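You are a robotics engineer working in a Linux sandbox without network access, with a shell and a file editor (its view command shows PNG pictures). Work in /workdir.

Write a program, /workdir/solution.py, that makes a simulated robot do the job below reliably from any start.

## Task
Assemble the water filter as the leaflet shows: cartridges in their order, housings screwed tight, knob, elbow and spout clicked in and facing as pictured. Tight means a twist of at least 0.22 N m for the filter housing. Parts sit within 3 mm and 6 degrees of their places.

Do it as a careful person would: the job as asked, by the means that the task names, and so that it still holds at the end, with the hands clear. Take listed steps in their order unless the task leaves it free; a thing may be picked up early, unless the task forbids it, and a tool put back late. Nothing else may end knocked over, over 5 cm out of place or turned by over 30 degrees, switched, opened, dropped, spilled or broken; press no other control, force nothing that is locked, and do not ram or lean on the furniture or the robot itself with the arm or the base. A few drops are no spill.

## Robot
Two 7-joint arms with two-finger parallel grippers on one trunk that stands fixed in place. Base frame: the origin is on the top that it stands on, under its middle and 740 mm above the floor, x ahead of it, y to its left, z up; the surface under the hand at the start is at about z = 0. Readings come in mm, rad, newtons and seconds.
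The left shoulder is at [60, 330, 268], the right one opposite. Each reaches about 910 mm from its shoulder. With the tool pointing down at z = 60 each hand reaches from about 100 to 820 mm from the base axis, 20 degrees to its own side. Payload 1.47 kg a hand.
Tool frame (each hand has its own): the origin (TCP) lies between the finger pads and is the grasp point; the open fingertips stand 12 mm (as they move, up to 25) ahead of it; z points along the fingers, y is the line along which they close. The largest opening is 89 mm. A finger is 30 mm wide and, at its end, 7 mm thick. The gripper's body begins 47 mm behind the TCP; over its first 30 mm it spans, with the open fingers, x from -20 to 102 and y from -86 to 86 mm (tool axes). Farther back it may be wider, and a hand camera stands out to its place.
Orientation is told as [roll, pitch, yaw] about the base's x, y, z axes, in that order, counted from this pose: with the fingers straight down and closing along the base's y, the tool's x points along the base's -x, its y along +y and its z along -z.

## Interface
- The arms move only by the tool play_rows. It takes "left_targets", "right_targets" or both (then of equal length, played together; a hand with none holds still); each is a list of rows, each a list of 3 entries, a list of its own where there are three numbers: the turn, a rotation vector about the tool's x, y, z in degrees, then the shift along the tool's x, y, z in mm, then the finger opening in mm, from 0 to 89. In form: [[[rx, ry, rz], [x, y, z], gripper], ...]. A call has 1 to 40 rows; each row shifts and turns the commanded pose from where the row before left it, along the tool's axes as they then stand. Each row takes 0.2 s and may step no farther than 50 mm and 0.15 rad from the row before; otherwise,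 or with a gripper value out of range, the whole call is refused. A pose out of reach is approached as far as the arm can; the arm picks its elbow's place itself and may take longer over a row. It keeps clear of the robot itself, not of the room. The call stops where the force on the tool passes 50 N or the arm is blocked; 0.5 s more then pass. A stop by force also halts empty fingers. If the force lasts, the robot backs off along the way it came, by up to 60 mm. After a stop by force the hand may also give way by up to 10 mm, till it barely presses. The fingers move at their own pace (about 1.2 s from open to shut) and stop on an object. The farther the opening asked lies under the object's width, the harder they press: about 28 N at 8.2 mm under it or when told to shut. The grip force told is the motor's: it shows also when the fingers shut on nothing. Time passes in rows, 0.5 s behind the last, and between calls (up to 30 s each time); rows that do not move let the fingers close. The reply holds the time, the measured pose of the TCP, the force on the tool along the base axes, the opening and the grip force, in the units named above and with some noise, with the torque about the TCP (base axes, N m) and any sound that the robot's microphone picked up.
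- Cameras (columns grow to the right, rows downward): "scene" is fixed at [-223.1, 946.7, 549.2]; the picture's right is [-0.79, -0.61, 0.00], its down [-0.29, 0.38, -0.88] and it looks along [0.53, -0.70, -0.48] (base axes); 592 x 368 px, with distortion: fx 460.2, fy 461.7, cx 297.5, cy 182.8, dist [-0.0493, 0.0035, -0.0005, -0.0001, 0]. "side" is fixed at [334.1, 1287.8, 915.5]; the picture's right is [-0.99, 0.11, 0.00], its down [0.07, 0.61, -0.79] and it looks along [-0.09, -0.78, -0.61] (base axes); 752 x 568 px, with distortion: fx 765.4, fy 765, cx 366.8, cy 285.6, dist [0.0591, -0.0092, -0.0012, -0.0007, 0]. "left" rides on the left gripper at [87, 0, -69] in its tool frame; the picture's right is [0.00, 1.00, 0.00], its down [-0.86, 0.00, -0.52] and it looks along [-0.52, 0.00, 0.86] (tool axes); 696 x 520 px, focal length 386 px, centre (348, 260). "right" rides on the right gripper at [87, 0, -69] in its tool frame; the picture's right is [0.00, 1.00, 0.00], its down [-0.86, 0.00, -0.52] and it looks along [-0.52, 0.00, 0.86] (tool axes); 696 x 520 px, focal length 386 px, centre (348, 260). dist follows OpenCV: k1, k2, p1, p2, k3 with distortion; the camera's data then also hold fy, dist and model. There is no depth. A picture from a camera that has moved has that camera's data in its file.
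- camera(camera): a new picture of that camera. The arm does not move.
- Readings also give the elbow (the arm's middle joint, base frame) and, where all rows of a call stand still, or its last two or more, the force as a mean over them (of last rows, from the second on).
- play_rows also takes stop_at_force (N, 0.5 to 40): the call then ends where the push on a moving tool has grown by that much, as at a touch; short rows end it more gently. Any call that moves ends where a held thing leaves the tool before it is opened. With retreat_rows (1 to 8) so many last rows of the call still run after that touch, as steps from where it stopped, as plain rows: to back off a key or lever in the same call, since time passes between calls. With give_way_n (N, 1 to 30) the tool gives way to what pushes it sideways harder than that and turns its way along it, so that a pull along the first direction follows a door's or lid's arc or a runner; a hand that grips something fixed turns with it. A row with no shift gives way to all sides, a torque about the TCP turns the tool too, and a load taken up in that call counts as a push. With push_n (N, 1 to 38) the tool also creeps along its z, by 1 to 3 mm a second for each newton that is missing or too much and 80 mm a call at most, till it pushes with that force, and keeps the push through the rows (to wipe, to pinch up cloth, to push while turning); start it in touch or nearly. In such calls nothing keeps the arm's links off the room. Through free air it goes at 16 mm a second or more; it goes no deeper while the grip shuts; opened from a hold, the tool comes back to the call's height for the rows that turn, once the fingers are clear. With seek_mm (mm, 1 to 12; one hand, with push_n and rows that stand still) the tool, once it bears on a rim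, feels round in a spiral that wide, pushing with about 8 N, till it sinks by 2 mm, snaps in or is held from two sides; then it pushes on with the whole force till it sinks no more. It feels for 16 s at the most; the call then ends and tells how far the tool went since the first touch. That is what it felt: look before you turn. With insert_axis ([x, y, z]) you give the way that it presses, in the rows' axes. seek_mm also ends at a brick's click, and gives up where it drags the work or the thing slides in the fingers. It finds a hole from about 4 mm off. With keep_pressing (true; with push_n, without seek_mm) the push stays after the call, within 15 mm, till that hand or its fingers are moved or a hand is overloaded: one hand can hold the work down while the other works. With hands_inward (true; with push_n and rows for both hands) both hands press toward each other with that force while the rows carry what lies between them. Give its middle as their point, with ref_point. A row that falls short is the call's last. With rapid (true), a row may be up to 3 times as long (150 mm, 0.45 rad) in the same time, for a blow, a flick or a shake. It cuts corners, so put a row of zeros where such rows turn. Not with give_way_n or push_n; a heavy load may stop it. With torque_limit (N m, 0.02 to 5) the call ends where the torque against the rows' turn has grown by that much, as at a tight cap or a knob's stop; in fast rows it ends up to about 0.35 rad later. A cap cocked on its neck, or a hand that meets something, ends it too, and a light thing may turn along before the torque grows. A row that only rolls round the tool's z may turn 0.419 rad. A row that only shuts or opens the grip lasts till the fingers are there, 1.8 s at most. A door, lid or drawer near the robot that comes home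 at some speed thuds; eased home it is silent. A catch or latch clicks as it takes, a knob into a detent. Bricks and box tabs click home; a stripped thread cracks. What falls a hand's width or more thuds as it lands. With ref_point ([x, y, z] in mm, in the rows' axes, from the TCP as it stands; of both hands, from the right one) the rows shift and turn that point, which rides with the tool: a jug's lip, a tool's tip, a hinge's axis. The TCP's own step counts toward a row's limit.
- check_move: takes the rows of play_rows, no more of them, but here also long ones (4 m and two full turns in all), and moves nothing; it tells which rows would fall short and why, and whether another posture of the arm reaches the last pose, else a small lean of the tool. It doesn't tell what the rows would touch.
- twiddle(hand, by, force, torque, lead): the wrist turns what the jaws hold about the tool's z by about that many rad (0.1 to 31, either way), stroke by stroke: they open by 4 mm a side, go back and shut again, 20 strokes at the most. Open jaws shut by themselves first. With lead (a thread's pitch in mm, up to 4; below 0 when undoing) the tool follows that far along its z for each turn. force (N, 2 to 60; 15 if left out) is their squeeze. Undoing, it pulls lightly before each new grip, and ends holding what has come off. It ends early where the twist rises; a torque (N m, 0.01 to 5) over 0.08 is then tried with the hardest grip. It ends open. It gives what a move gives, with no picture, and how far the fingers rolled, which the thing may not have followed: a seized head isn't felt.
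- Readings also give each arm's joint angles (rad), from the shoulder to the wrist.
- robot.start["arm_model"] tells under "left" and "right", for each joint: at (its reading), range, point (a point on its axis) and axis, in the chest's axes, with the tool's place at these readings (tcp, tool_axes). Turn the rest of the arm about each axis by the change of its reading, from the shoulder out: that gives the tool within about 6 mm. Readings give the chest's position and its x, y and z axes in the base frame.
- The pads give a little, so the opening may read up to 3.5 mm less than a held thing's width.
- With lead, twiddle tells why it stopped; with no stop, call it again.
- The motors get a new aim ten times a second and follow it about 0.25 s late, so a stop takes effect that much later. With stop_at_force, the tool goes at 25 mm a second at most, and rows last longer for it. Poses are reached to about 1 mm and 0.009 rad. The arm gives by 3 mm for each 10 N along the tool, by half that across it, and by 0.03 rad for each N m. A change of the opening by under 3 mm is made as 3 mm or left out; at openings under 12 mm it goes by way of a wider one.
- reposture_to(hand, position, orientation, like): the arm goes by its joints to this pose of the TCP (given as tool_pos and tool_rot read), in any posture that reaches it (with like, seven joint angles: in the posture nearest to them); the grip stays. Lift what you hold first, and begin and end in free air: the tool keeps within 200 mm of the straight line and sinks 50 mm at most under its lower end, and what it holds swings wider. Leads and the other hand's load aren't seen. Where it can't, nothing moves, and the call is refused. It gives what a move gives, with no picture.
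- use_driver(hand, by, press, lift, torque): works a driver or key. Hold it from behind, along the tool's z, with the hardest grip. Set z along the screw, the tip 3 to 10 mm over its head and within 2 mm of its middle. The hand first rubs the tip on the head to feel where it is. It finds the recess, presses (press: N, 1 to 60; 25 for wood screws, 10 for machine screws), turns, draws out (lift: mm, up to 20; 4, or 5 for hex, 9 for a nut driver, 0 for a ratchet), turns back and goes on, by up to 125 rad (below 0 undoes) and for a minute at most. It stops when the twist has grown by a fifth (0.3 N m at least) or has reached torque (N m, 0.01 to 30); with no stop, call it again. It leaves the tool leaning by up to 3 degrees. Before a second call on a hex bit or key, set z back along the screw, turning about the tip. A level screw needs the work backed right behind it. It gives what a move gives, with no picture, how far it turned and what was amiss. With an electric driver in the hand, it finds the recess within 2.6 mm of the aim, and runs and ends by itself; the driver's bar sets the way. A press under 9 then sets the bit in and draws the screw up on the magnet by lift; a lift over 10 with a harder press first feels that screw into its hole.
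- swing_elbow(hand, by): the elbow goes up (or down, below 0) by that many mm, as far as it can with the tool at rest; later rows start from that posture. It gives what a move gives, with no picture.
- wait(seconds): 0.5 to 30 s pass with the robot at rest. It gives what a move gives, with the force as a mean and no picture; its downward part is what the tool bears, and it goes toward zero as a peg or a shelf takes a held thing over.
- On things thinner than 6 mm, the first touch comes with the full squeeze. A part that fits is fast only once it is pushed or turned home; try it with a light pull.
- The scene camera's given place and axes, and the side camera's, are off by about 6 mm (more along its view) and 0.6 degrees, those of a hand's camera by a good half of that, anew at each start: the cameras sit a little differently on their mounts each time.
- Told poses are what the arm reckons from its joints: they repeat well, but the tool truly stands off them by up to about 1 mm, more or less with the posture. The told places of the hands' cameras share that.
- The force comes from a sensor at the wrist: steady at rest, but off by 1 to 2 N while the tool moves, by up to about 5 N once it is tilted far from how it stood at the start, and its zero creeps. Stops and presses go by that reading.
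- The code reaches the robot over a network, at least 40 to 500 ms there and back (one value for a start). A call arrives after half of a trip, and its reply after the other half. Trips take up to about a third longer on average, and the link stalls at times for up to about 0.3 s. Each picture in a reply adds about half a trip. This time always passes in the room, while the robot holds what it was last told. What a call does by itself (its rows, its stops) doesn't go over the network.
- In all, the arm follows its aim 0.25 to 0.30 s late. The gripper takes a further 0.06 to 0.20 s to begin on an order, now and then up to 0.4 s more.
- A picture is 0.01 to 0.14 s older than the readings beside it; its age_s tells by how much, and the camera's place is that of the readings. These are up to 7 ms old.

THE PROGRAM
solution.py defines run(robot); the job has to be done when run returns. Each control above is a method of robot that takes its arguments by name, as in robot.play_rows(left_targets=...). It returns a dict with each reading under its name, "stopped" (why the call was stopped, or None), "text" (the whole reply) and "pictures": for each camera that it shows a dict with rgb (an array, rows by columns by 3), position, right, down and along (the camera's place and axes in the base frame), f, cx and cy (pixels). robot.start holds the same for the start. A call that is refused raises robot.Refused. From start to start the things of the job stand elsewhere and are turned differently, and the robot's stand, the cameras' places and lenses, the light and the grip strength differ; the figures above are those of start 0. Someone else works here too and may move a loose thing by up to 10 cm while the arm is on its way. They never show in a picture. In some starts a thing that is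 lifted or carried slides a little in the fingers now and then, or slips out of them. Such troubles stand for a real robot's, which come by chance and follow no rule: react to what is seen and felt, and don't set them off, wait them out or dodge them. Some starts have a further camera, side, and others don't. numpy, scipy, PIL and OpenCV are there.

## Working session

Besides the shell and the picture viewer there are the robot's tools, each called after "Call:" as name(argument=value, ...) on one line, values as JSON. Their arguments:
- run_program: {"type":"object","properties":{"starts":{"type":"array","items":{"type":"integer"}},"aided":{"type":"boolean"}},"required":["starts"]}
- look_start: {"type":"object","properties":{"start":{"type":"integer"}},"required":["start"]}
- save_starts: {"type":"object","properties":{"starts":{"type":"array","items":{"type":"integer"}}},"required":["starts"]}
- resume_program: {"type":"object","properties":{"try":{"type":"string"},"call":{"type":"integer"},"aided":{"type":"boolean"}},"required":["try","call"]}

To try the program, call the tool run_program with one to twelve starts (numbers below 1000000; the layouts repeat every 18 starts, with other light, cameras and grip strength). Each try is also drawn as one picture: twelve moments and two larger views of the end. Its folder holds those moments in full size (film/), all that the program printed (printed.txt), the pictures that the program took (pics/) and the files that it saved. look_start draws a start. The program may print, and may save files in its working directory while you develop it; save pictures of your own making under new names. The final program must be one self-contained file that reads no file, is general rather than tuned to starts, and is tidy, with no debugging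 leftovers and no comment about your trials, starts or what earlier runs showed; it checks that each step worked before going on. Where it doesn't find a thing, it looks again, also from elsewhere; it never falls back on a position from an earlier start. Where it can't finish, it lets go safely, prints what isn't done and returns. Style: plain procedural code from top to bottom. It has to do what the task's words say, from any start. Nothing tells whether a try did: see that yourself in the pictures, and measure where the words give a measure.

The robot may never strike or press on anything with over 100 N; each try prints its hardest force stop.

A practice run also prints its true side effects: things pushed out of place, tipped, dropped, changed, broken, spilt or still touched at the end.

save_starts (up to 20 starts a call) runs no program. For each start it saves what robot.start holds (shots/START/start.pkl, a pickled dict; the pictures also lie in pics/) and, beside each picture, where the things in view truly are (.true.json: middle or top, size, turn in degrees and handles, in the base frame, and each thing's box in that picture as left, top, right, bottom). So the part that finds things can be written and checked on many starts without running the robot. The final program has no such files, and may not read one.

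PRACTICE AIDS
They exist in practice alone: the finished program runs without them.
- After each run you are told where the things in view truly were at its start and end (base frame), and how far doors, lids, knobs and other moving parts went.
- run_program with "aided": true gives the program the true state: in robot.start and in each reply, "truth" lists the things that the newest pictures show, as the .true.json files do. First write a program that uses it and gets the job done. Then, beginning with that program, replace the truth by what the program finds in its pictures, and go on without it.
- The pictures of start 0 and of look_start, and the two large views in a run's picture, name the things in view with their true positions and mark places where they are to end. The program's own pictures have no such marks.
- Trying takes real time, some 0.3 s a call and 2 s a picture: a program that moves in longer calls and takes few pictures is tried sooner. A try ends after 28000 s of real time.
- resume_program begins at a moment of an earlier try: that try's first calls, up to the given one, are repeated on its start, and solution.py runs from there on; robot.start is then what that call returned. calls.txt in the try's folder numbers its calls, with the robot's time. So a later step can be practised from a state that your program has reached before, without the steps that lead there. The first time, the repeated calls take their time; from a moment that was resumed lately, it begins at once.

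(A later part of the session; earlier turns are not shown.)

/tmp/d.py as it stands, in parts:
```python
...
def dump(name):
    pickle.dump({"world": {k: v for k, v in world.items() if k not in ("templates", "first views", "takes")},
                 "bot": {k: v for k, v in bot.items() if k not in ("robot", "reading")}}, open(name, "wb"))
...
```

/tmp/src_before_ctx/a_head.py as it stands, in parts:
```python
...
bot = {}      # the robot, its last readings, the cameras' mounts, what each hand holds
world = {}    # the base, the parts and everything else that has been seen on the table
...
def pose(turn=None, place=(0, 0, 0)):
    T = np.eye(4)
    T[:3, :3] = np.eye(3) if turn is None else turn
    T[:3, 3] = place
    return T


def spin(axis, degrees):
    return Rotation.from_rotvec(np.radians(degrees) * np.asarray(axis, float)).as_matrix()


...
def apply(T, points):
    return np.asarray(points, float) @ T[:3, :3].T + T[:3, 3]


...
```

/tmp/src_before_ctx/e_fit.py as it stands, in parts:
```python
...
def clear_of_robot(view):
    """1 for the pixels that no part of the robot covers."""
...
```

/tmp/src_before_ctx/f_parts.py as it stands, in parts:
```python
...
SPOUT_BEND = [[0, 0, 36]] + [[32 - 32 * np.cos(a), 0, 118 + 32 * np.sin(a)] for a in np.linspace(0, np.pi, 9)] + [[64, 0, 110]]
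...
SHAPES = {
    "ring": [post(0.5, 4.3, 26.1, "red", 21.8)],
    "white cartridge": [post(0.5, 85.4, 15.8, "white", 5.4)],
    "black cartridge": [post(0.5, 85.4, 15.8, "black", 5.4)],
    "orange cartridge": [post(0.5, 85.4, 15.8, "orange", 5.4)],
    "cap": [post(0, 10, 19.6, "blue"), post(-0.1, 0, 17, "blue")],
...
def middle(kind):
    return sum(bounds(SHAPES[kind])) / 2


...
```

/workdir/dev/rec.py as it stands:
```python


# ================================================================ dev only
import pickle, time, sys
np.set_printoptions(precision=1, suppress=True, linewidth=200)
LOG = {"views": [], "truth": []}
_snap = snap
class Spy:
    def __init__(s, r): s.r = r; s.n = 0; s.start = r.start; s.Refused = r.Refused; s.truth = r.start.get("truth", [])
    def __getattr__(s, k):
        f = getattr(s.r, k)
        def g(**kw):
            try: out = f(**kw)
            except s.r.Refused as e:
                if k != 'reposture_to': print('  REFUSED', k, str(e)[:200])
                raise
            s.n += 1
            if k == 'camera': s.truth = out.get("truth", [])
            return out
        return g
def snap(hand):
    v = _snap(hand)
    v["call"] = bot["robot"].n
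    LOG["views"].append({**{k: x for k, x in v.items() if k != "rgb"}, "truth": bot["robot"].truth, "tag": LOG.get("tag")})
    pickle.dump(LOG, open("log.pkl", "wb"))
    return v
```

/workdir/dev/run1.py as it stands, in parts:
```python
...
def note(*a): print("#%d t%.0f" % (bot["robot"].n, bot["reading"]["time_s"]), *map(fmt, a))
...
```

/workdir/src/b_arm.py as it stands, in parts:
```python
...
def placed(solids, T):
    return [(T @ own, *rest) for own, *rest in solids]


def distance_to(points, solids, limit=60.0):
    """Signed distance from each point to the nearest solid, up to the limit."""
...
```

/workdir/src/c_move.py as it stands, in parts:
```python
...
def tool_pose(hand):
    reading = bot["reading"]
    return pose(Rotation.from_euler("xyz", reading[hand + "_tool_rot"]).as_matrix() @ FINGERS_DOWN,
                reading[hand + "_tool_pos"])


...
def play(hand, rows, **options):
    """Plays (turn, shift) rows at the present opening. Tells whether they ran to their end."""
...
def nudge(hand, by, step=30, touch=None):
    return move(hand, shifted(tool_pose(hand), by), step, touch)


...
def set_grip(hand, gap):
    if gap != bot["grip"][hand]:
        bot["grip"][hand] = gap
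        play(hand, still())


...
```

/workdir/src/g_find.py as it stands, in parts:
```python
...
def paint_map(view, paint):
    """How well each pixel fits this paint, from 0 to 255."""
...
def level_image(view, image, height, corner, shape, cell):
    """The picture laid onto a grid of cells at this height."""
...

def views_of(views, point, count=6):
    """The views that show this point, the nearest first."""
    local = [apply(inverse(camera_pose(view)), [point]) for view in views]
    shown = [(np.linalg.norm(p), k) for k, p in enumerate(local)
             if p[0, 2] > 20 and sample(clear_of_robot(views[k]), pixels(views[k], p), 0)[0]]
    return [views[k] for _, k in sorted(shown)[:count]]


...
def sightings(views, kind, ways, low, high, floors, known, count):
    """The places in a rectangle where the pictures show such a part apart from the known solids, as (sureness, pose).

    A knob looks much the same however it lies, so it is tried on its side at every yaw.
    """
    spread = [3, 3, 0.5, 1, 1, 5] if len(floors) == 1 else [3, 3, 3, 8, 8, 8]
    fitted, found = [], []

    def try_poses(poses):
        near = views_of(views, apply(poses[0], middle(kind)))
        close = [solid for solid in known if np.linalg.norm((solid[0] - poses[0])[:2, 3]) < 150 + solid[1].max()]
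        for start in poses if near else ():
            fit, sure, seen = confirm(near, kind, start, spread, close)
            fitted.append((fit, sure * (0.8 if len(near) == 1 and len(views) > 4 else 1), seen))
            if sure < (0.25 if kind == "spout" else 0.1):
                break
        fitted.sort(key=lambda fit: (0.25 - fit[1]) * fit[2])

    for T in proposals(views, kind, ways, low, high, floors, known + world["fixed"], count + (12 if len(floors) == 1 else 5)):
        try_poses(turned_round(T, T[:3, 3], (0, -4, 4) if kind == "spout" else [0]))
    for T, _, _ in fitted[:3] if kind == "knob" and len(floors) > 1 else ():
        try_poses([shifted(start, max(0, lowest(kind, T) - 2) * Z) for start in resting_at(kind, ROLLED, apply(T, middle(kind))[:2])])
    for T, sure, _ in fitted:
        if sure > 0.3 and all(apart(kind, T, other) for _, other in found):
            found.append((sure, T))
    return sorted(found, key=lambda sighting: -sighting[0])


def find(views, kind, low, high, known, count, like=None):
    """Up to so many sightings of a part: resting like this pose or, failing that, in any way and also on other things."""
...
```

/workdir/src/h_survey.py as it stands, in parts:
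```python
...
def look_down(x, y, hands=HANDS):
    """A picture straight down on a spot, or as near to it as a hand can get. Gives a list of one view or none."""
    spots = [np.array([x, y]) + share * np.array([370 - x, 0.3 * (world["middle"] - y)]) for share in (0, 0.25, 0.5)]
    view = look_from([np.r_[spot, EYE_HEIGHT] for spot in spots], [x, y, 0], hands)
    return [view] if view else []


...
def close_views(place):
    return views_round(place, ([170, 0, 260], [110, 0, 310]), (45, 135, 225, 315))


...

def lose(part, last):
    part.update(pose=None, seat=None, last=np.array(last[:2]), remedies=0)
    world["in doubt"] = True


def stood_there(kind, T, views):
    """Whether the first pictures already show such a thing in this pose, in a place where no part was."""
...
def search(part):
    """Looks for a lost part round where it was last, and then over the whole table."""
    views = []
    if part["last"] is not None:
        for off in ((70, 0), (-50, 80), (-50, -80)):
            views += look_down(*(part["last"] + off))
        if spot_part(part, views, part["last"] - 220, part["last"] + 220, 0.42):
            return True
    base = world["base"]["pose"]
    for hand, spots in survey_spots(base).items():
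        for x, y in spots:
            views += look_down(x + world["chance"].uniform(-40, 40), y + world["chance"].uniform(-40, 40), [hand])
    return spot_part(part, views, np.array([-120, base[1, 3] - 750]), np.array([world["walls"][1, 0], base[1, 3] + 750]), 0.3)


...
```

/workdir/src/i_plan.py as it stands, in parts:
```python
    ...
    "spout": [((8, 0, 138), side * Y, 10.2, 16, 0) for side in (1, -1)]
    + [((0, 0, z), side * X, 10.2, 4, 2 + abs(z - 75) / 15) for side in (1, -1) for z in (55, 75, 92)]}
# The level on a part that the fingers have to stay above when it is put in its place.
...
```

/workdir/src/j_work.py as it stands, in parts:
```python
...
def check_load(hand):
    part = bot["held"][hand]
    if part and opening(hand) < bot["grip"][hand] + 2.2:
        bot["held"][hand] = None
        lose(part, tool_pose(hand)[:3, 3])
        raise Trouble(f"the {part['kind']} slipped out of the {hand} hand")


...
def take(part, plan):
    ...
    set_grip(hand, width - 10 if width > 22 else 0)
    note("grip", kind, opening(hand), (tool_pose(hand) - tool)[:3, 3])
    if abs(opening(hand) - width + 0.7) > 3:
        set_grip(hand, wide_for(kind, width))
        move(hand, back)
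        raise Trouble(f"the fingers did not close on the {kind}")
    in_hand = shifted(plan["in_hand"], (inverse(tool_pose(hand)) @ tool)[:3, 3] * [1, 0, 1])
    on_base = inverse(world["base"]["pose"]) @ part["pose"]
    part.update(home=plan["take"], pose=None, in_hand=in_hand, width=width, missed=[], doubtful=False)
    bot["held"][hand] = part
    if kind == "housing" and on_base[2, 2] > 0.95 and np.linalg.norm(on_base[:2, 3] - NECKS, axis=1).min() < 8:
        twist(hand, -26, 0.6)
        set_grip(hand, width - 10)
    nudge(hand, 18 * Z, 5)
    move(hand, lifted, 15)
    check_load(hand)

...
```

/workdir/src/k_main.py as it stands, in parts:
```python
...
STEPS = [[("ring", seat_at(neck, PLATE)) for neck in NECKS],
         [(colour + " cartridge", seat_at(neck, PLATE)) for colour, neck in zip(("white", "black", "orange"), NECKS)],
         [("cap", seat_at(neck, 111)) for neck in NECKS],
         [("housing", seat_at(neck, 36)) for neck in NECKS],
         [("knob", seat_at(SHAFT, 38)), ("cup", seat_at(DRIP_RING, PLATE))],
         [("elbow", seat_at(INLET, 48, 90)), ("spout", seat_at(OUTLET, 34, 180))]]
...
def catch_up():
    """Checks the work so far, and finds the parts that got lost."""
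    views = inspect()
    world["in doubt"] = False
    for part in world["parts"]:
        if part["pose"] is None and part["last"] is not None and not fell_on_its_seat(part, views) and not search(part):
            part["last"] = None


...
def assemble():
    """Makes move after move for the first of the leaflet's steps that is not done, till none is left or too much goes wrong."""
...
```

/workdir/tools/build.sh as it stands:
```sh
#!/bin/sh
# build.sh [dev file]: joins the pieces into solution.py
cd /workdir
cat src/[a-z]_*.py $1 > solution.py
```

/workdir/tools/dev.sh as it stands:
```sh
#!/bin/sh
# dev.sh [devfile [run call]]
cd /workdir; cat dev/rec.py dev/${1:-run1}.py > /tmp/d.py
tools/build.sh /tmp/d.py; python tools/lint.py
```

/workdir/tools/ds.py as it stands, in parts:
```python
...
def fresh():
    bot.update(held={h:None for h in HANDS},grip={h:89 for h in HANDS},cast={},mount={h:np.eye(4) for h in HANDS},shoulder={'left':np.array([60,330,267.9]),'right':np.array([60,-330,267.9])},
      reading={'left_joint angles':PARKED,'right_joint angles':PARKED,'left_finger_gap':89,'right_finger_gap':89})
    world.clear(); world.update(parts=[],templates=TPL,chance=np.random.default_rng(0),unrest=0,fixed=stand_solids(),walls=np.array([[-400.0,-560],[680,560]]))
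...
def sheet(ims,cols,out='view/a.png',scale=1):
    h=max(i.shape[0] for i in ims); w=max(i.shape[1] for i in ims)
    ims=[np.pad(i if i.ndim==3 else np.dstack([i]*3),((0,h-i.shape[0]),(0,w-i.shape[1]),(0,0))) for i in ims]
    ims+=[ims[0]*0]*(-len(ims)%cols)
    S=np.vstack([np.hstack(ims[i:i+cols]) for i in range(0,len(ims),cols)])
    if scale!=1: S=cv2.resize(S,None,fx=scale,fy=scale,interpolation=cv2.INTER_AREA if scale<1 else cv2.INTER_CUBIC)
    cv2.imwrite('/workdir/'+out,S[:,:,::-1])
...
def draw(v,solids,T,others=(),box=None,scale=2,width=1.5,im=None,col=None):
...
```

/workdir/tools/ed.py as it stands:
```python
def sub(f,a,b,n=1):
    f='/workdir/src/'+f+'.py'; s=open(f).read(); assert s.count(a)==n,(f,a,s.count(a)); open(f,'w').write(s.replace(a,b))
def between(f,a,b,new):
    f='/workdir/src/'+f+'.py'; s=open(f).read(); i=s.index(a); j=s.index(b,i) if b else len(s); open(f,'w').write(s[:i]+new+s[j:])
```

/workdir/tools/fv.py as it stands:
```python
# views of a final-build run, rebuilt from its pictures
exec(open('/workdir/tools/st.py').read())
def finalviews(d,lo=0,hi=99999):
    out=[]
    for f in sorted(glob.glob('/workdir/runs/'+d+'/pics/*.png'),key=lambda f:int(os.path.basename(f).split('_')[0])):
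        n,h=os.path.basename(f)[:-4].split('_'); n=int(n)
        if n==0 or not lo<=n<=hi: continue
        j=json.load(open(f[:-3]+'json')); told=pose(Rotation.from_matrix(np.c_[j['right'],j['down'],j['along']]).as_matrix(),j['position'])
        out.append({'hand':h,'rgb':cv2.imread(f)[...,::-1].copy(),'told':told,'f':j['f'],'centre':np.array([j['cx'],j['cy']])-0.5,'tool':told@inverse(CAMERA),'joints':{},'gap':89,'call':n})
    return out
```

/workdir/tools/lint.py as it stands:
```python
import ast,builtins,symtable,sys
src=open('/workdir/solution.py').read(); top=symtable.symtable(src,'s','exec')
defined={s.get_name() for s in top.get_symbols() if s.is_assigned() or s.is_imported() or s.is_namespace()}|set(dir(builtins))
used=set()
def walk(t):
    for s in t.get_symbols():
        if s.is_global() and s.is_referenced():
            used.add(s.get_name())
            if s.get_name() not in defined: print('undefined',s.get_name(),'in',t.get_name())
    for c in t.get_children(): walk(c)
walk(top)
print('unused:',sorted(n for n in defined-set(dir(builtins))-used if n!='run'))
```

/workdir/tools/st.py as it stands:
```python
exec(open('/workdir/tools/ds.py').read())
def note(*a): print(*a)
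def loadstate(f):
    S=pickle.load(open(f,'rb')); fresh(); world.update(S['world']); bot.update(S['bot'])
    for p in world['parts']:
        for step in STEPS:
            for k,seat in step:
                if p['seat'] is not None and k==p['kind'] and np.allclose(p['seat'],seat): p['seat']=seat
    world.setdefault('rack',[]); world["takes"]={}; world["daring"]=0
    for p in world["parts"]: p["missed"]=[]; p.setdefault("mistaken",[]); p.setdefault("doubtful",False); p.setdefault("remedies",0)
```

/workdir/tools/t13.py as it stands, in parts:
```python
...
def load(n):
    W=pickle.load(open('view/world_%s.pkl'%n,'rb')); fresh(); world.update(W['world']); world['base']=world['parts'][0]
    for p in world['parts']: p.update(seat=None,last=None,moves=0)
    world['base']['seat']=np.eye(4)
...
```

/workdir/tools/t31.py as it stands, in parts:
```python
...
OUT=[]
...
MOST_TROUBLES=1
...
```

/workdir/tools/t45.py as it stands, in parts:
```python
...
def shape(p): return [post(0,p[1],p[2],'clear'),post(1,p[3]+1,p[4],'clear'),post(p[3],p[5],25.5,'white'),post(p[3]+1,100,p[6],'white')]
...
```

View /workdir/view/a.png

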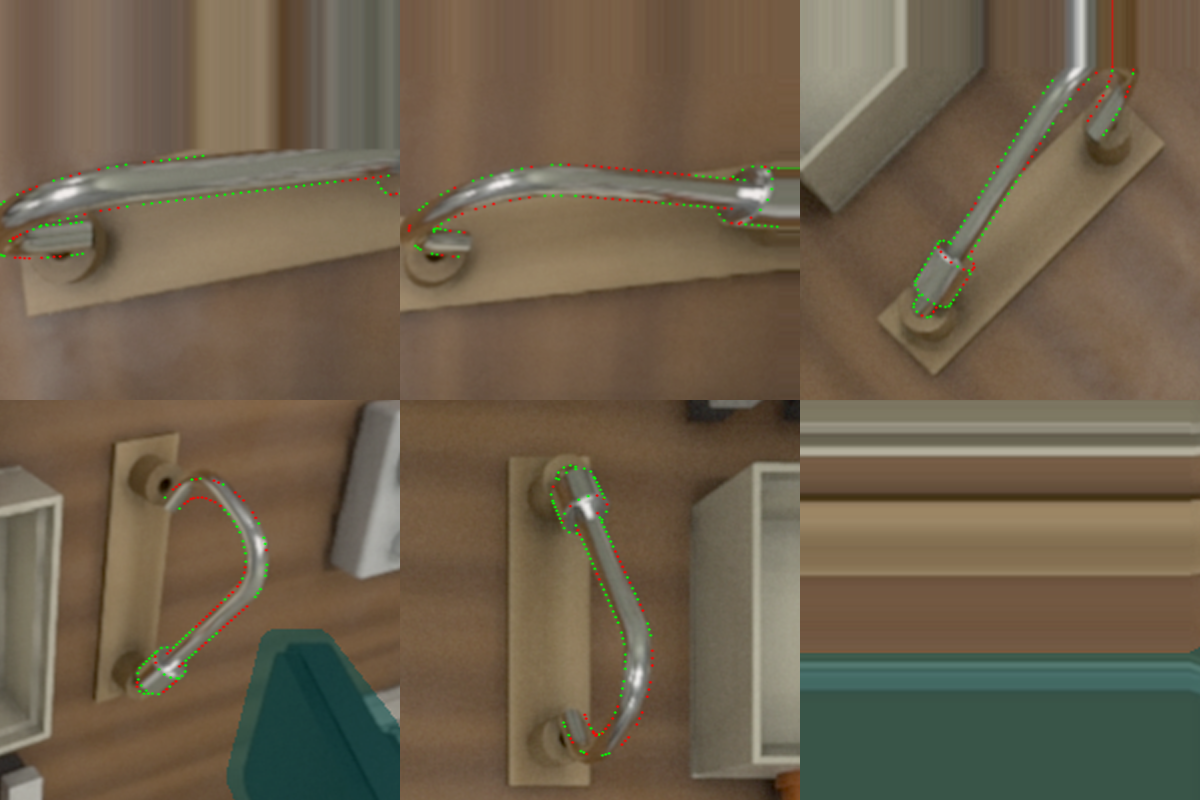

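```bash
cd /workdir && cat > /tmp/e.py <<'EOF'
exec(open('/workdir/tools/ed.py').read())
sub('g_find', '''def views_of(views, point, count=6):''', '''def thin_lines(views, corner, shape, cell):
    """How well the pictures agree on something thin and bright in each cell of a box over the table."""
    thin = [cv2.morphologyEx(paint_map(view, "chrome"), cv2.MORPH_TOPHAT, np.ones((29, 29))) for view in views]
    total, seen = np.zeros((2, *shape), np.float32)
    for level, (view, image) in product(range(1, shape[2]), zip(views, thin)):
        grid = (corner[2] + (level + 0.5) * cell, corner[:2], shape[:2], cell)
        total[..., level] += level_image(view, image * clear_of_robot(view), *grid)
        seen[..., level] += level_image(view, clear_of_robot(view), *grid)
    return (total / 255 / np.maximum(seen, 2.5)) ** 2


def leaning_spouts(views, low, high, known):
    """Poses, the best first, in which the spout's tube runs along a thin, bright line that was not there at first."""
    cell, chance, corner = 3.0, np.random.default_rng(0), np.r_[np.array(low) - 60, -3]
    box = (corner, (*np.ceil((np.array(high) + 60 - corner[:2]) / cell).astype(int), 64), cell)
    lines = np.maximum(0, thin_lines(views, *box) - 1.5 * ndimage.maximum_filter(thin_lines(world["first views"], *box), 3))
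    tube = np.vstack([np.arange(3, 118, 9)[:, None] * Z, SPOUT_BEND[1:]]) - 75 * Z

    def merits(volume, turns, places):
        cells = ((places[..., None, :] + tube @ np.swapaxes(turns, -1, -2) - corner) / cell).astype(int)
        return volume[tuple(np.moveaxis(np.clip(cells, 0, np.array(volume.shape) - 1), -1, 0))].mean(-1)

    peaks = np.argwhere((lines == ndimage.maximum_filter(lines, 3)) & (lines > 0.05))
    places = corner + (peaks[np.argsort(-lines[tuple(peaks.T)])[:3000]] + 0.5) * cell
    places = places[distance_to(places, known) > 4][:400] if len(places) else places
    turns, thick = Rotation.random(6000, chance).as_matrix(), ndimage.maximum_filter(lines, 4)
    turns = turns[[merits(thick, turns, place).argmax() for place in places]]
    for spread in np.geomspace(8, 1, 30):
        steps = chance.normal(0, spread, (40, 6)) * (np.arange(40) > 0)[:, None]
        turns, places = Rotation.from_rotvec(steps[:, 3:] / 60).as_matrix()[:, None] @ turns, places + steps[:, None, :3] / 2
        best = merits(lines, turns, places).argmax(0), np.arange(places.shape[1])
        turns, places = turns[best], places[best]
    found = []
    for k in np.argsort(-merits(lines, turns, places)):
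        T = pose(turns[k], places[k]) @ pose(None, -75 * Z)
        if all(abs(apply(T - other, SPOUT_BEND)).max() > 8 for other in found):
            found.append(T)
    return found


def views_of(views, point, count=6):''')
sub('g_find', '''    A knob looks much the same however it lies, so it is tried on its side at every yaw.
''', '''    A knob looks much the same however it lies, so it is tried on its side at every yaw. A spout may lean in any way.
''')
sub('g_find', '''    for T, sure, _ in fitted:
        if sure > 0.3''', '''    for T in leaning_spouts(views, low, high, known + world["fixed"])[:10] if kind == "spout" and len(floors) > 1 else ():
        try_poses([T])
    for T, sure, _ in fitted:
        if sure > 0.3''')
sub('d_look', '''    world["in doubt"] = False
''', '''    world.update({"in doubt": False, "first views": []})
''')
sub('h_survey', '''def lose(part, last):
    part.update(pose=None, seat=None, last=np.array(last[:2]), remedies=0)
''', '''def lose(part, last):
    """Marks a part as lost round this place or, if something else was only mistaken for it, where it was lost before."""
    if part["last"] is None or not part["mistaken"]:
        part["last"] = np.array(last[:2])
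    part.update(pose=None, seat=None, remedies=0)
''')
sub('h_survey', '''        for off in ((70, 0), (-50, 80), (-50, -80)):
            views += look_down(*(part["last"] + off))
''', '''        for off in ((70, 0), (-50, 80), (-50, -80)):
            views += look_down(*(part["last"] + off))
        if part["kind"] == "spout" or part["mistaken"]:
            views += close_views(np.r_[part["last"], 40])
''')
sub('j_work', 'missed=[], doubtful=False)', 'missed=[], mistaken=[], doubtful=False)')
sub('i_plan', '''    + [((0, 0, z), side * X, 10.2, 4, 2 + abs(z - 75) / 15) for side in (1, -1) for z in (55, 75, 92)]}''',
'''    + [((0, 0, z), spin(Z, roll) @ X, 10.2, 4, 2 + abs(z - 75) / 15 + (roll % 180 > 0))
       for roll in range(0, 360, 18) for z in (55, 75, 92)]}''')
EOF
python /tmp/e.py
cat > /tmp/a.py <<'EOF'
exec(open('/workdir/tools/fv.py').read())
rows=[]
for name,calls in (('136',(1292,1295,1303)),('136',(1292,1295,1303,1865,1440,1871)),('111',(864,867,870)),('111',(864,867,870,955,958,961,964)),('112',(1099,1102,1105,1137,1140,1143,1148))):
    fresh(); C=pickle.load(open('/workdir/view/sp%s.pkl'%name,'rb')); bot.update(mount=C['mount'],cast=C['cast']); at=C['at']; world['first views']=C['first']
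    V=[v for v in C['views'] if v['call'] in calls]
    known=placed(SHAPES['base'],C['base'])
    t=time.time(); P=find(V,'spout',at[:2]-220,at[:2]+220,known,4); print(name,at,'%.1fs'%(time.time()-t))
    for s,F in P: print('  %.2f'%s,apply(F,middle('spout')).round(),F[2,:3])
    for v in V[-3:]: rows.append(draw(v,SHAPES['spout'],P[0][1],box=280,scale=1.3))
    pickle.dump(P[0][1],open('/tmp/pose%s.pkl'%name,'wb'))
sheet(rows,6,scale=0.8)
EOF
python /tmp/a.py
```

```text
136 [ 325. -175.   39.] 8.7s
  0.57 [ 326. -172.   36.] [-0.8  -0.01  0.6 ]
  0.39 [ 249. -383.  109.] [ 0.06 -0.02  1.  ]
  0.36 [ 225. -335.   20.] [0.04 1.   0.02]
  0.34 [ 456. -379.  110.] [0.04 0.   1.  ]
136 [ 325. -175.   39.] 9.4s
  0.53 [ 326. -175.   38.] [-0.79  0.12  0.61]
  0.37 [ 322. -296.   43.] [0.01 1.   0.02]
  0.36 [372.  31. 110.] [ 0.03 -0.07  1.  ]
  0.34 [ 515. -367.   20.] [ 0.12  0.99 -0.03]
111 [ 343. -301.   16.] 8.9s
  0.69 [ 508. -105.   42.] [0.02 0.99 0.12]
  0.68 [ 342. -302.   20.] [-0.55  0.79  0.27]
  0.53 [ 561. -167.   21.] [ 0.02  1.   -0.  ]
  0.46 [ 530. -480.   87.] [-0.01  0.    1.  ]
111 [ 343. -301.   16.] 13.2s
  0.58 [ 344. -304.   15.] [-0.62  0.71  0.34]
  0.47 [ 533. -489.   77.] [ 0.03 -0.01  1.  ]
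  0.44 [346.  -8.  66.] [ 0.55  0.22 -0.81]
  0.38 [ 140. -291.  110.] [-0.01 -0.01  1.  ]
112 [ 255. -421.   21.] 10.2s
  0.64 [ 254. -420.   23.] [-0.39 -0.92  0.  ]
  0.38 [ 302. -111.   52.] [ 0.7   0.69 -0.2 ]
  0.36 [ 471. -618.   78.] [-0.02  0.01  1.  ]
  0.36 [ 276. -545.   43.] [0.   1.   0.02]
```

View /workdir/view/a.png

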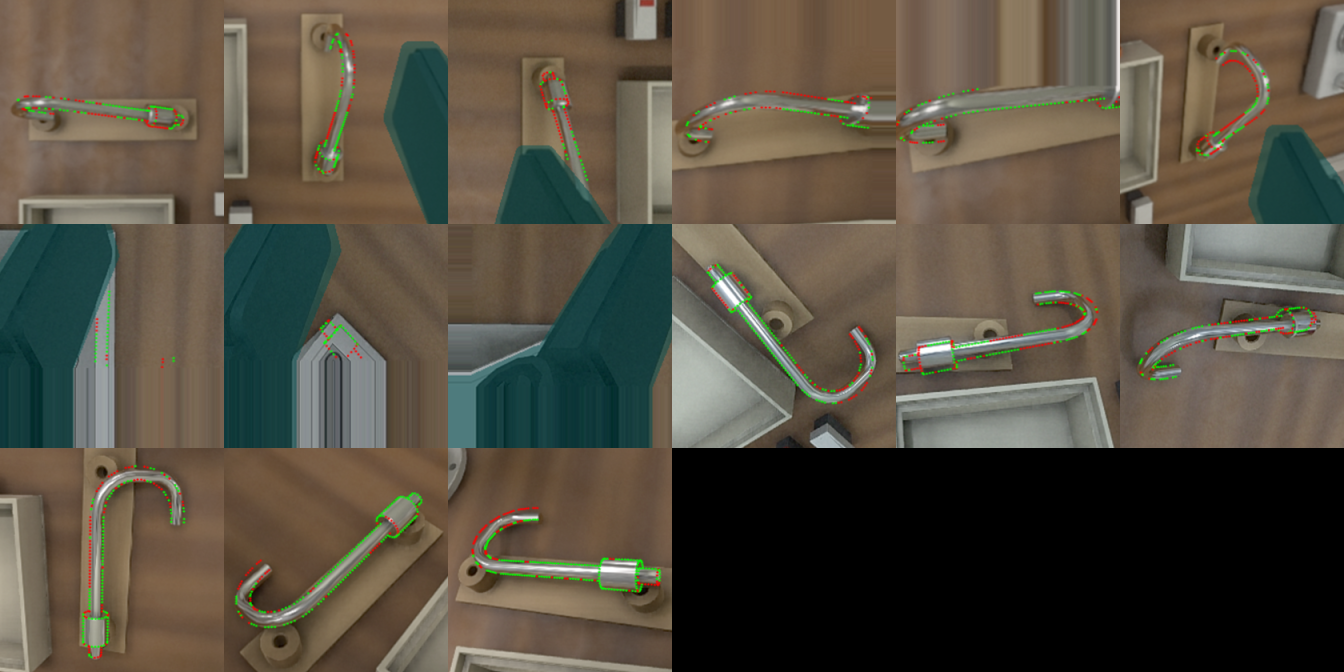

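```bash
cd /workdir && cat tools/t31.py | head -60; cat > /tmp/c.py <<'EOF'
import sys; sys.argv[1:]=['lib']
exec(open('/workdir/tools/t50.py').read())
for name,state in (('111','037_start111/state_1110'),('112','037_start112/state_1070')):
    loadstate('/workdir/runs/%s.pkl'%state); world['in doubt']=False
    p=[p for p in world['parts'] if p['kind']=='spout'][0]; p['pose']=pickle.load(open('/tmp/pose%s.pkl'%name,'rb')); p['remedies']=0
    print([ (q['kind'],q['pose'] is not None) for q in world['parts'] if q['seat'] is None])
    OUT.clear(); MOST_TROUBLES=3; t=time.time(); assemble(); print(name,OUT,time.time()-t)
EOF
python /tmp/c.py 2>&1 | tail -30
```

```text
# offline planning of whole layouts
exec(open('/workdir/tools/st.py').read())
import re
def note(*a): pass
OUT=[]
def carry_out(part,seat,plan):
    part['moves']+=1; w,l=plan["take"][2][1],plan["leave"][2][1]
    s='%s%s %s %.0f>%.0f c%.0f'%(part['kind'].replace(' cartridge','')[:5],{'seat':'','table':'*T','socket':'*S'}[plan['end']],plan['hand'][0],*(np.degrees(np.arccos(np.clip(-x[2,2],-1,1))) for x in (w,l)),plan['cost'])
    if plan['cost']>7 or plan['end']=='table' and part['kind']!='housing' or '-v' in sys.argv: OUT.append(s)
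    part['pose']=plan['leave'][3]
    if plan['end']=='seat': part['seat']=seat; part['pose']=world['base']['pose']@seat
class Drawn(Exception): pass
def finger_work(ways,gap,part):
    if any(reach(h,ways,hand_balls(gap),part) for h in HANDS): raise Drawn
_draw=draw_ring
def draw_ring(part,by):
    try: return _draw(part,by)
    except Drawn: OUT.append('DRAW %s'%by.round()); part['pose']=shifted(part['pose'],by); return True
def catch_up(): pass
def recover(h): pass
def look_round(p): OUT.append('LOOKROUND')
def look_closely(p): OUT.append("LOOK")
def find_missing(k): raise Trouble('missing '+k)
MOST_TROUBLES=1
for s in map(int,[a for a in sys.argv[1:] if a!='-v']):
    ds=[d for d in sorted(glob.glob('/workdir/runs/0[2-9]*_start%d'%s)) if glob.glob(d+'/state_*') and 'calibrated' in open(d+'/printed.txt').read()]
    if ds:
        loadstate(min(glob.glob(ds[-1]+'/state_*'),key=lambda f:int(re.findall(r'state_(\d+)',f)[0])))
        world['rack']=[centre_of(p) for p in world['parts'] if p['kind']=='ring' and p['pose'] is not None]
    else:
        fresh(); T={}
        for f in glob.glob(f'/workdir/shots/{s}/pics/*.true.json'):
            J=json.load(open(f)); J=J if isinstance(J,list) else J.get('things',J.get('truth'))
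            for t in J: T[t['name'],tuple(np.round(np.array(t['centre'])/5))]=t
        for t in T.values(): world['parts'].append(dict(kind=KIND[t['name']],pose=tposes(t)[0],seat=None,last=None,moves=0,missed=[],mistaken=[],doubtful=False,remedies=0))
        world['base']=[p for p in world['parts'] if p['kind']=='base'][0]; world['base']['seat']=np.eye(4); set_heights(np.zeros(MAP_SHAPE[:2])); world['walls']=np.array([[-400,-800],[800,800.]])
        world['parts'].append(dict(kind='knob',pose=pose(None,[600,0,0]),seat=None,last=None,moves=0,missed=[],mistaken=[],doubtful=False,remedies=0))
        world['rack']=[centre_of(p) for p in world['parts'] if p['kind']=='ring']
    world['in doubt']=False
    OUT.clear(); t=time.time(); assemble()
    print(s,'state' if ds else 'truth','%.0fs'%(time.time()-t),'LEFT',[k for k,_ in open_seats(chain(*STEPS))][:3],' | '.join(OUT),flush=True)
    if open_seats(chain(*STEPS)): pickle.dump({'world':{k:v for k,v in world.items() if k!='templates'},'bot':bot},open('/tmp/stuck%d.pkl'%s,'wb'))
[('spout', True)]
111 ['spout*S r 25>45 c6', 'spout l 0>0 c1'] 0.8907639980316162
[('spout', True)]
no hand can get at the spout
no hand can get at the spout
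no hand can get at the spout
112 ['LOOKROUND', 'LOOK', 'spout*S r 16>75 c17', 'spout r 0>0 c1'] 24.689263343811035
```

```bash
cd /workdir && cat > dev/x7.py <<'EOF'
MOST_TROUBLES = 6
STEPS[:] = [STEPS[4][:1], STEPS[5]]
DROPPED = set()
_take = take
def take(part, plan):
    _take(part, plan)
    hand, kind = plan["hand"], part["kind"]
    rng = np.random.default_rng(int(abs(world["base"]["pose"][1, 3]) * 100) + len(DROPPED))
    if kind == "spout" and kind not in DROPPED:
        DROPPED.add(kind)
        g = bot["grip"][hand]
        R = tool_pose(hand)[:3, :3]
        nudge(hand, -rng.uniform(0, 50) * Z)
        turn = R.T @ (spin(Z, rng.uniform(0, 360)) @ X) * 2.5
        play(hand, [(turn, np.zeros(3))] * int(rng.integers(1, 4)))
        set_grip(hand, min(89, part["width"] + 14)); set_grip(hand, g)
        note("DROP", kind)
        check_load(hand)
_click_in = click_in
def click_in(hand):
    kind = bot["held"][hand]["kind"]
    if kind != "spout" and kind + "x" not in DROPPED and int(world["base"]["pose"][1, 3]) % 2 == (kind == "knob"):
        DROPPED.add(kind + "x")
        old = push_down
        globals()["push_down"] = lambda hand, force, rows, **o: old(hand, 4, rows, **o)
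        try: return _click_in(hand)
        finally: globals()["push_down"] = old
    return _click_in(hand)
EOF
cat dev/run1.py dev/x7.py > dev/x7full.py; tools/dev.sh x7full
```

```text
unused: ['time']
```

Call:
run_program(starts=[140,141,142,143,145,146,148,154], aided=true)

```text
start 140: the program ran to its end; ended at 930 s after 526 calls; force stops 0; side effects: none; picture: runs/039_start140/film.png
truly, at the start (base frame, mm): filter base middle [295.0, -5.0, 29.0], turned -90.0 degrees; sealing ring middle [259.0, 283.0, 13.0], turned 92.0 degrees; sediment cartridge middle [406.0, 137.0, 43.0], turned -138.0 degrees; cartridge cap middle [359.0, 437.0, 6.0], turned -75.0 degrees; sealing ring middle [341.0, 285.0, 13.0], turned 92.0 degrees; carbon cartridge middle [155.0, -37.0, 43.0], turned 38.0 degrees; cartridge cap middle [439.0, 77.0, 6.0], turned 100.0 degrees; sealing ring middle [424.0, 288.0, 13.0], turned 92.0 degrees; mineral cartridge middle [98.0, 29.0, 43.0], turned -138.0 degrees; cartridge cap middle [431.0, 196.0, 6.0], turned 86.0 degrees; drip cup middle [475.0, -183.0, 10.0], turned 137.0 degrees; filter housing middle [243.0, -238.0, 26.0], turned 10.0 degrees; filter housing middle [463.0, -62.0, 26.0], turned 98.0 degrees; filter housing middle [380.0, -232.0, 26.0], turned 66.0 degrees; filter spout middle [351.0, -353.0, 88.0], turned -91.0 degrees; inlet elbow middle [512.0, -275.0, 8.0], turned -24.0 degrees
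truly, at the end (base frame, mm): filter base middle [295.0, -5.0, 29.0], turned -90.0 degrees; sealing ring middle [259.0, 283.0, 13.0], turned 92.0 degrees; sediment cartridge middle [406.0, 137.0, 43.0], turned -138.0 degrees; cartridge cap middle [359.0, 437.0, 6.0], turned -75.0 degrees; sealing ring middle [341.0, 285.0, 13.0], turned 92.0 degrees; carbon cartridge middle [93.0, 164.0, 43.0], turned 158.0 degrees; cartridge cap middle [439.0, 77.0, 6.0], turned 100.0 degrees; sealing ring middle [424.0, 288.0, 13.0], turned 92.0 degrees; mineral cartridge middle [98.0, 29.0, 43.0], turned -138.0 degrees; cartridge cap middle [431.0, 196.0, 6.0], turned 86.0 degrees; drip cup middle [454.0, -276.0, 10.0], turned 138.0 degrees; filter housing middle [89.0, -516.0, 26.0], turned 179.0 degrees; filter housing middle [463.0, -62.0, 26.0], turned 98.0 degrees; filter housing middle [115.0, -137.0, 26.0], turned -44.0 degrees; filter spout middle [294.0, -353.0, 25.0], turned 101.0 degrees; inlet elbow middle [265.0, 156.0, 54.0], turned -90.0 degrees

start 141: the program ran to its end; ended at 1122 s after 622 calls; force stops 0; side effects: none; picture: runs/039_start141/film.png
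truly, at the start (base frame, mm): filter base middle [287.0, 335.0, 29.0], turned -92.0 degrees; sealing ring middle [262.0, 654.0, 13.0], turned 85.0 degrees; sediment cartridge middle [140.0, 626.0, 43.0], turned 71.0 degrees; cartridge cap middle [116.0, 510.0, 6.0], turned -78.0 degrees; sealing ring middle [345.0, 646.0, 13.0], turned 85.0 degrees; carbon cartridge middle [444.0, 562.0, 43.0], turned -29.0 degrees; cartridge cap middle [321.0, 734.0, 6.0], turned 135.0 degrees; sealing ring middle [427.0, 639.0, 13.0], turned 85.0 degrees; mineral cartridge middle [143.0, 407.0, 43.0], turned -22.0 degrees; cartridge cap middle [454.0, 189.0, 6.0], turned -119.0 degrees; drip cup middle [402.0, 419.0, 10.0], turned 67.0 degrees; filter housing middle [446.0, 303.0, 26.0], turned 104.0 degrees; filter housing middle [46.0, 144.0, 26.0], turned -180.0 degrees; filter housing middle [548.0, 50.0, 26.0], turned 166.0 degrees; filter spout middle [394.0, 86.0, 88.0], turned -79.0 degrees; inlet elbow middle [548.0, -25.0, 8.0], turned -161.0 degrees
truly, at the end (base frame, mm): filter base middle [287.0, 335.0, 29.0], turned -92.0 degrees; sealing ring middle [262.0, 654.0, 13.0], turned 85.0 degrees; sediment cartridge middle [140.0, 626.0, 43.0], turned 71.0 degrees; cartridge cap middle [116.0, 510.0, 6.0], turned -78.0 degrees; sealing ring middle [345.0, 646.0, 13.0], turned 85.0 degrees; carbon cartridge middle [444.0, 562.0, 43.0], turned -29.0 degrees; cartridge cap middle [321.0, 734.0, 6.0], turned 135.0 degrees; sealing ring middle [427.0, 639.0, 13.0], turned 85.0 degrees; mineral cartridge middle [143.0, 407.0, 43.0], turned -22.0 degrees; cartridge cap middle [454.0, 189.0, 6.0], turned -119.0 degrees; drip cup middle [402.0, 419.0, 10.0], turned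 67.0 degrees; filter housing middle [446.0, 303.0, 26.0], turned 104.0 degrees; filter housing middle [46.0, 144.0, 26.0], turned -180.0 degrees; filter housing middle [179.0, 46.0, 25.0], turned -31.0 degrees; filter spout middle [290.0, 197.0, 112.0], turned -92.0 degrees; inlet elbow middle [262.0, 497.0, 54.0], turned -91.0 degrees

start 142: the program ran to its end; ended at 712 s after 303 calls; force stops 0; side effects: none; picture: runs/039_start142/film.png
truly, at the start (base frame, mm): filter base middle [259.0, -6.0, 29.0], turned -91.0 degrees; sealing ring middle [189.0, 343.0, 13.0], turned 85.0 degrees; sediment cartridge middle [42.0, 220.0, 43.0], turned 166.0 degrees; cartridge cap middle [117.0, 59.0, 6.0], turned 113.0 degrees; sealing ring middle [271.0, 335.0, 13.0], turned 85.0 degrees; carbon cartridge middle [413.0, 112.0, 43.0], turned 171.0 degrees; cartridge cap middle [375.0, 228.0, 6.0], turned 142.0 degrees; sealing ring middle [354.0, 328.0, 13.0], turned 85.0 degrees; mineral cartridge middle [373.0, -63.0, 43.0], turned -27.0 degrees; cartridge cap middle [110.0, 142.0, 6.0], turned 126.0 degrees; drip cup middle [309.0, -258.0, 10.0], turned -166.0 degrees; filter housing middle [226.0, -282.0, 26.0], turned 104.0 degrees; filter housing middle [127.0, -64.0, 26.0], turned -55.0 degrees; filter housing middle [424.0, -238.0, 26.0], turned -63.0 degrees; filter spout middle [415.0, -347.0, 88.0], turned -84.0 degrees; inlet elbow middle [95.0, -231.0, 8.0], turned 35.0 degrees
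truly, at the end (base frame, mm): filter base middle [259.0, -6.0, 29.0], turned -91.0 degrees; sealing ring middle [189.0, 343.0, 13.0], turned 85.0 degrees; sediment cartridge middle [42.0, 220.0, 43.0], turned 166.0 degrees; cartridge cap middle [117.0, 59.0, 6.0], turned 113.0 degrees; sealing ring middle [271.0, 335.0, 13.0], turned 85.0 degrees; carbon cartridge middle [413.0, 112.0, 43.0], turned 171.0 degrees; cartridge cap middle [375.0, 228.0, 6.0], turned 142.0 degrees; sealing ring middle [354.0, 328.0, 13.0], turned 85.0 degrees; mineral cartridge middle [373.0, -63.0, 43.0], turned -27.0 degrees; cartridge cap middle [110.0, 142.0, 6.0], turned 126.0 degrees; drip cup middle [309.0, -258.0, 10.0], turned -166.0 degrees; filter housing middle [226.0, -282.0, 26.0], turned 104.0 degrees; filter housing middle [127.0, -64.0, 26.0], turned -55.0 degrees; filter housing middle [424.0, -238.0, 26.0], turned -63.0 degrees; filter spout middle [415.0, -347.0, 88.0], turned -84.0 degrees; inlet elbow middle [95.0, -175.0, 8.0], turned 120.0 degrees

start 143: the program ran to its end; ended at 988 s after 508 calls; force stops 0; side effects: none; picture: runs/039_start143/film.png
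truly, at the start (base frame, mm): filter base middle [295.0, 145.0, 29.0], turned -90.0 degrees; sealing ring middle [203.0, 513.0, 13.0], turned 83.0 degrees; sediment cartridge middle [261.0, 427.0, 43.0], turned -119.0 degrees; cartridge cap middle [414.0, 346.0, 6.0], turned 149.0 degrees; sealing ring middle [285.0, 503.0, 13.0], turned 83.0 degrees; carbon cartridge middle [408.0, 11.0, 43.0], turned -60.0 degrees; cartridge cap middle [452.0, 227.0, 6.0], turned -39.0 degrees; sealing ring middle [368.0, 492.0, 13.0], turned 83.0 degrees; mineral cartridge middle [482.0, 359.0, 43.0], turned -89.0 degrees; cartridge cap middle [434.0, 99.0, 6.0], turned -166.0 degrees; drip cup middle [425.0, -84.0, 10.0], turned -3.0 degrees; filter housing middle [308.0, -101.0, 26.0], turned -123.0 degrees; filter housing middle [98.0, -183.0, 26.0], turned -47.0 degrees; filter housing middle [112.0, 92.0, 26.0], turned 84.0 degrees; filter spout middle [399.0, -199.0, 88.0], turned -97.0 degrees; inlet elbow middle [482.0, 34.0, 8.0], turned -129.0 degrees
truly, at the end (base frame, mm): filter base middle [295.0, 145.0, 29.0], turned -90.0 degrees; sealing ring middle [203.0, 513.0, 13.0], turned 83.0 degrees; sediment cartridge middle [261.0, 427.0, 43.0], turned -119.0 degrees; cartridge cap middle [414.0, 346.0, 6.0], turned 149.0 degrees; sealing ring middle [285.0, 503.0, 13.0], turned 83.0 degrees; carbon cartridge middle [512.0, -166.0, 43.0], turned -74.0 degrees; cartridge cap middle [452.0, 227.0, 6.0], turned -39.0 degrees; sealing ring middle [368.0, 492.0, 13.0], turned 83.0 degrees; mineral cartridge middle [482.0, 359.0, 43.0], turned -89.0 degrees; cartridge cap middle [533.0, 477.0, 6.0], turned -32.0 degrees; drip cup middle [464.0, -101.0, 10.0], turned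 62.0 degrees; filter housing middle [173.0, -85.0, 25.0], turned -75.0 degrees; filter housing middle [98.0, -183.0, 26.0], turned -47.0 degrees; filter housing middle [112.0, 92.0, 26.0], turned 84.0 degrees; filter spout middle [342.0, -211.0, 17.0], turned -102.0 degrees; inlet elbow middle [266.0, 306.0, 54.0], turned -94.0 degrees

start 145: the program ran to its end; ended at 653 s after 388 calls; force stops 0; side effects: none; picture: runs/039_start145/film.png
truly, at the start (base frame, mm): filter base middle [302.0, 159.0, 29.0], turned -91.0 degrees; sealing ring middle [232.0, 531.0, 13.0], turned 87.0 degrees; sediment cartridge middle [414.0, 609.0, 43.0], turned -152.0 degrees; cartridge cap middle [275.0, 447.0, 6.0], turned 5.0 degrees; sealing ring middle [315.0, 527.0, 13.0], turned 87.0 degrees; carbon cartridge middle [109.0, 579.0, 43.0], turned 180.0 degrees; cartridge cap middle [418.0, 293.0, 6.0], turned 28.0 degrees; sealing ring middle [398.0, 523.0, 13.0], turned 87.0 degrees; mineral cartridge middle [510.0, 577.0, 43.0], turned 22.0 degrees; cartridge cap middle [440.0, 198.0, 6.0], turned 170.0 degrees; drip cup middle [451.0, 0.0, 10.0], turned -112.0 degrees; filter housing middle [147.0, 150.0, 26.0], turned -138.0 degrees; filter housing middle [182.0, -125.0, 26.0], turned 166.0 degrees; filter housing middle [460.0, 112.0, 26.0], turned -2.0 degrees; filter spout middle [379.0, -109.0, 88.0], turned -81.0 degrees; inlet elbow middle [149.0, 8.0, 8.0], turned 21.0 degrees
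truly, at the end (base frame, mm): filter base middle [302.0, 159.0, 29.0], turned -91.0 degrees; sealing ring middle [232.0, 531.0, 13.0], turned 87.0 degrees; sediment cartridge middle [414.0, 609.0, 43.0], turned -152.0 degrees; cartridge cap middle [275.0, 447.0, 6.0], turned 5.0 degrees; sealing ring middle [315.0, 527.0, 13.0], turned 87.0 degrees; carbon cartridge middle [109.0, 579.0, 43.0], turned 180.0 degrees; cartridge cap middle [418.0, 293.0, 6.0], turned 28.0 degrees; sealing ring middle [398.0, 523.0, 13.0], turned 87.0 degrees; mineral cartridge middle [510.0, 577.0, 43.0], turned 22.0 degrees; cartridge cap middle [440.0, 198.0, 6.0], turned 170.0 degrees; drip cup middle [451.0, 0.0, 10.0], turned -112.0 degrees; filter housing middle [147.0, 150.0, 26.0], turned -138.0 degrees; filter housing middle [182.0, -125.0, 26.0], turned 166.0 degrees; filter housing middle [460.0, 112.0, 26.0], turned -2.0 degrees; filter spout middle [307.0, 20.0, 112.0], turned -89.0 degrees; inlet elbow middle [274.0, 321.0, 54.0], turned -88.0 degrees

start 146: the program ran to its end; ended at 638 s after 336 calls; force stops 0; side effects: none; picture: runs/039_start146/film.png
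truly, at the start (base frame, mm): filter base middle [298.0, 52.0, 29.0], turned -92.0 degrees; sealing ring middle [360.0, 333.0, 13.0], turned 99.0 degrees; sediment cartridge middle [213.0, 412.0, 43.0], turned 33.0 degrees; cartridge cap middle [427.0, 102.0, 6.0], turned 121.0 degrees; sealing ring middle [442.0, 346.0, 13.0], turned 99.0 degrees; carbon cartridge middle [493.0, 119.0, 43.0], turned -7.0 degrees; cartridge cap middle [134.0, 240.0, 6.0], turned 120.0 degrees; sealing ring middle [524.0, 359.0, 13.0], turned 99.0 degrees; mineral cartridge middle [499.0, 426.0, 43.0], turned 30.0 degrees; cartridge cap middle [450.0, -26.0, 6.0], turned 116.0 degrees; drip cup middle [415.0, -118.0, 10.0], turned 170.0 degrees; filter housing middle [119.0, -67.0, 26.0], turned 140.0 degrees; filter housing middle [150.0, -220.0, 26.0], turned 78.0 degrees; filter housing middle [480.0, -217.0, 26.0], turned -165.0 degrees; filter spout middle [373.0, -277.0, 88.0], turned -90.0 degrees; inlet elbow middle [389.0, -336.0, 8.0], turned 152.0 degrees
truly, at the end (base frame, mm): filter base middle [298.0, 52.0, 29.0], turned -92.0 degrees; sealing ring middle [360.0, 333.0, 13.0], turned 99.0 degrees; sediment cartridge middle [213.0, 412.0, 43.0], turned 33.0 degrees; cartridge cap middle [427.0, 102.0, 6.0], turned 121.0 degrees; sealing ring middle [442.0, 346.0, 13.0], turned 99.0 degrees; carbon cartridge middle [493.0, 119.0, 43.0], turned -7.0 degrees; cartridge cap middle [95.0, 141.0, 6.0], turned 150.0 degrees; sealing ring middle [524.0, 359.0, 13.0], turned 99.0 degrees; mineral cartridge middle [499.0, 426.0, 43.0], turned 30.0 degrees; cartridge cap middle [450.0, -26.0, 6.0], turned 116.0 degrees; drip cup middle [415.0, -118.0, 10.0], turned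 170.0 degrees; filter housing middle [119.0, -67.0, 26.0], turned 140.0 degrees; filter housing middle [150.0, -220.0, 26.0], turned 78.0 degrees; filter housing middle [576.0, -278.0, 26.0], turned 90.0 degrees; filter spout middle [307.0, -303.0, 19.0], turned 111.0 degrees; inlet elbow middle [390.0, -337.0, 8.0], turned 147.0 degrees

start 148: the program ran to its end; ended at 708 s after 401 calls; force stops 0; side effects: none; picture: runs/039_start148/film.png
truly, at the start (base frame, mm): filter base middle [271.0, -71.0, 29.0], turned -93.0 degrees; sealing ring middle [210.0, 187.0, 13.0], turned 93.0 degrees; sediment cartridge middle [497.0, 265.0, 43.0], turned -51.0 degrees; cartridge cap middle [385.0, 281.0, 6.0], turned 173.0 degrees; sealing ring middle [292.0, 192.0, 13.0], turned 93.0 degrees; carbon cartridge middle [146.0, 44.0, 43.0], turned 162.0 degrees; cartridge cap middle [463.0, 168.0, 6.0], turned -142.0 degrees; sealing ring middle [375.0, 197.0, 13.0], turned 93.0 degrees; mineral cartridge middle [127.0, 134.0, 43.0], turned -131.0 degrees; cartridge cap middle [261.0, -333.0, 6.0], turned -40.0 degrees; drip cup middle [137.0, -77.0, 10.0], turned -127.0 degrees; filter housing middle [40.0, -209.0, 26.0], turned 34.0 degrees; filter housing middle [424.0, -93.0, 26.0], turned -24.0 degrees; filter housing middle [349.0, -350.0, 26.0], turned 91.0 degrees; filter spout middle [288.0, -452.0, 88.0], turned -94.0 degrees; inlet elbow middle [421.0, -244.0, 8.0], turned -36.0 degrees
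truly, at the end (base frame, mm): filter base middle [271.0, -71.0, 29.0], turned -93.0 degrees; sealing ring middle [210.0, 187.0, 13.0], turned 93.0 degrees; sediment cartridge middle [497.0, 265.0, 43.0], turned -51.0 degrees; cartridge cap middle [385.0, 281.0, 6.0], turned 173.0 degrees; sealing ring middle [292.0, 192.0, 13.0], turned 93.0 degrees; carbon cartridge middle [146.0, 44.0, 43.0], turned 162.0 degrees; cartridge cap middle [463.0, 168.0, 6.0], turned -142.0 degrees; sealing ring middle [375.0, 197.0, 13.0], turned 93.0 degrees; mineral cartridge middle [127.0, 134.0, 43.0], turned -131.0 degrees; cartridge cap middle [530.0, -420.0, 6.0], turned -147.0 degrees; drip cup middle [137.0, -77.0, 10.0], turned -127.0 degrees; filter housing middle [40.0, -209.0, 26.0], turned 34.0 degrees; filter housing middle [424.0, -93.0, 26.0], turned -24.0 degrees; filter housing middle [349.0, -350.0, 26.0], turned 91.0 degrees; filter spout middle [239.0, -465.0, 34.0], turned -86.0 degrees; inlet elbow middle [250.0, 91.0, 54.0], turned -94.0 degrees

start 154: the program ran to its end; ended at 1537 s after 741 calls; force stops 0; side effects: none; picture: runs/039_start154/film.png
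truly, at the start (base frame, mm): filter base middle [312.0, 169.0, 29.0], turned -92.0 degrees; sealing ring middle [281.0, 432.0, 13.0], turned 74.0 degrees; sediment cartridge middle [533.0, 526.0, 43.0], turned -157.0 degrees; cartridge cap middle [458.0, 226.0, 6.0], turned -105.0 degrees; sealing ring middle [361.0, 410.0, 13.0], turned 74.0 degrees; carbon cartridge middle [159.0, 344.0, 43.0], turned -61.0 degrees; cartridge cap middle [116.0, 167.0, 6.0], turned 21.0 degrees; sealing ring middle [441.0, 387.0, 13.0], turned 74.0 degrees; mineral cartridge middle [190.0, 412.0, 43.0], turned 135.0 degrees; cartridge cap middle [151.0, 51.0, 6.0], turned 0.0 degrees; drip cup middle [483.0, -120.0, 10.0], turned 12.0 degrees; filter housing middle [431.0, 86.0, 26.0], turned 76.0 degrees; filter housing middle [572.0, -178.0, 26.0], turned -108.0 degrees; filter housing middle [147.0, -134.0, 26.0], turned 20.0 degrees; filter spout middle [373.0, -177.0, 88.0], turned -90.0 degrees; inlet elbow middle [152.0, 44.0, 19.0], turned -162.0 degrees
truly, at the end (base frame, mm): filter base middle [312.0, 169.0, 29.0], turned -92.0 degrees; sealing ring middle [281.0, 432.0, 13.0], turned 74.0 degrees; sediment cartridge middle [533.0, 526.0, 43.0], turned -157.0 degrees; cartridge cap middle [458.0, 226.0, 6.0], turned -105.0 degrees; sealing ring middle [361.0, 410.0, 13.0], turned 74.0 degrees; carbon cartridge middle [159.0, 344.0, 43.0], turned -61.0 degrees; cartridge cap middle [116.0, 167.0, 6.0], turned 21.0 degrees; sealing ring middle [441.0, 387.0, 13.0], turned 74.0 degrees; mineral cartridge middle [190.0, 412.0, 43.0], turned 135.0 degrees; cartridge cap middle [151.0, 51.0, 6.0], turned 0.0 degrees; drip cup middle [483.0, -120.0, 10.0], turned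 12.0 degrees; filter housing middle [389.0, 538.0, 26.0], turned -150.0 degrees; filter housing middle [572.0, -178.0, 26.0], turned -108.0 degrees; filter housing middle [147.0, -134.0, 26.0], turned 20.0 degrees; filter spout middle [270.0, 63.0, 29.0], turned -144.0 degrees; inlet elbow middle [287.0, 331.0, 54.0], turned -92.0 degrees
```

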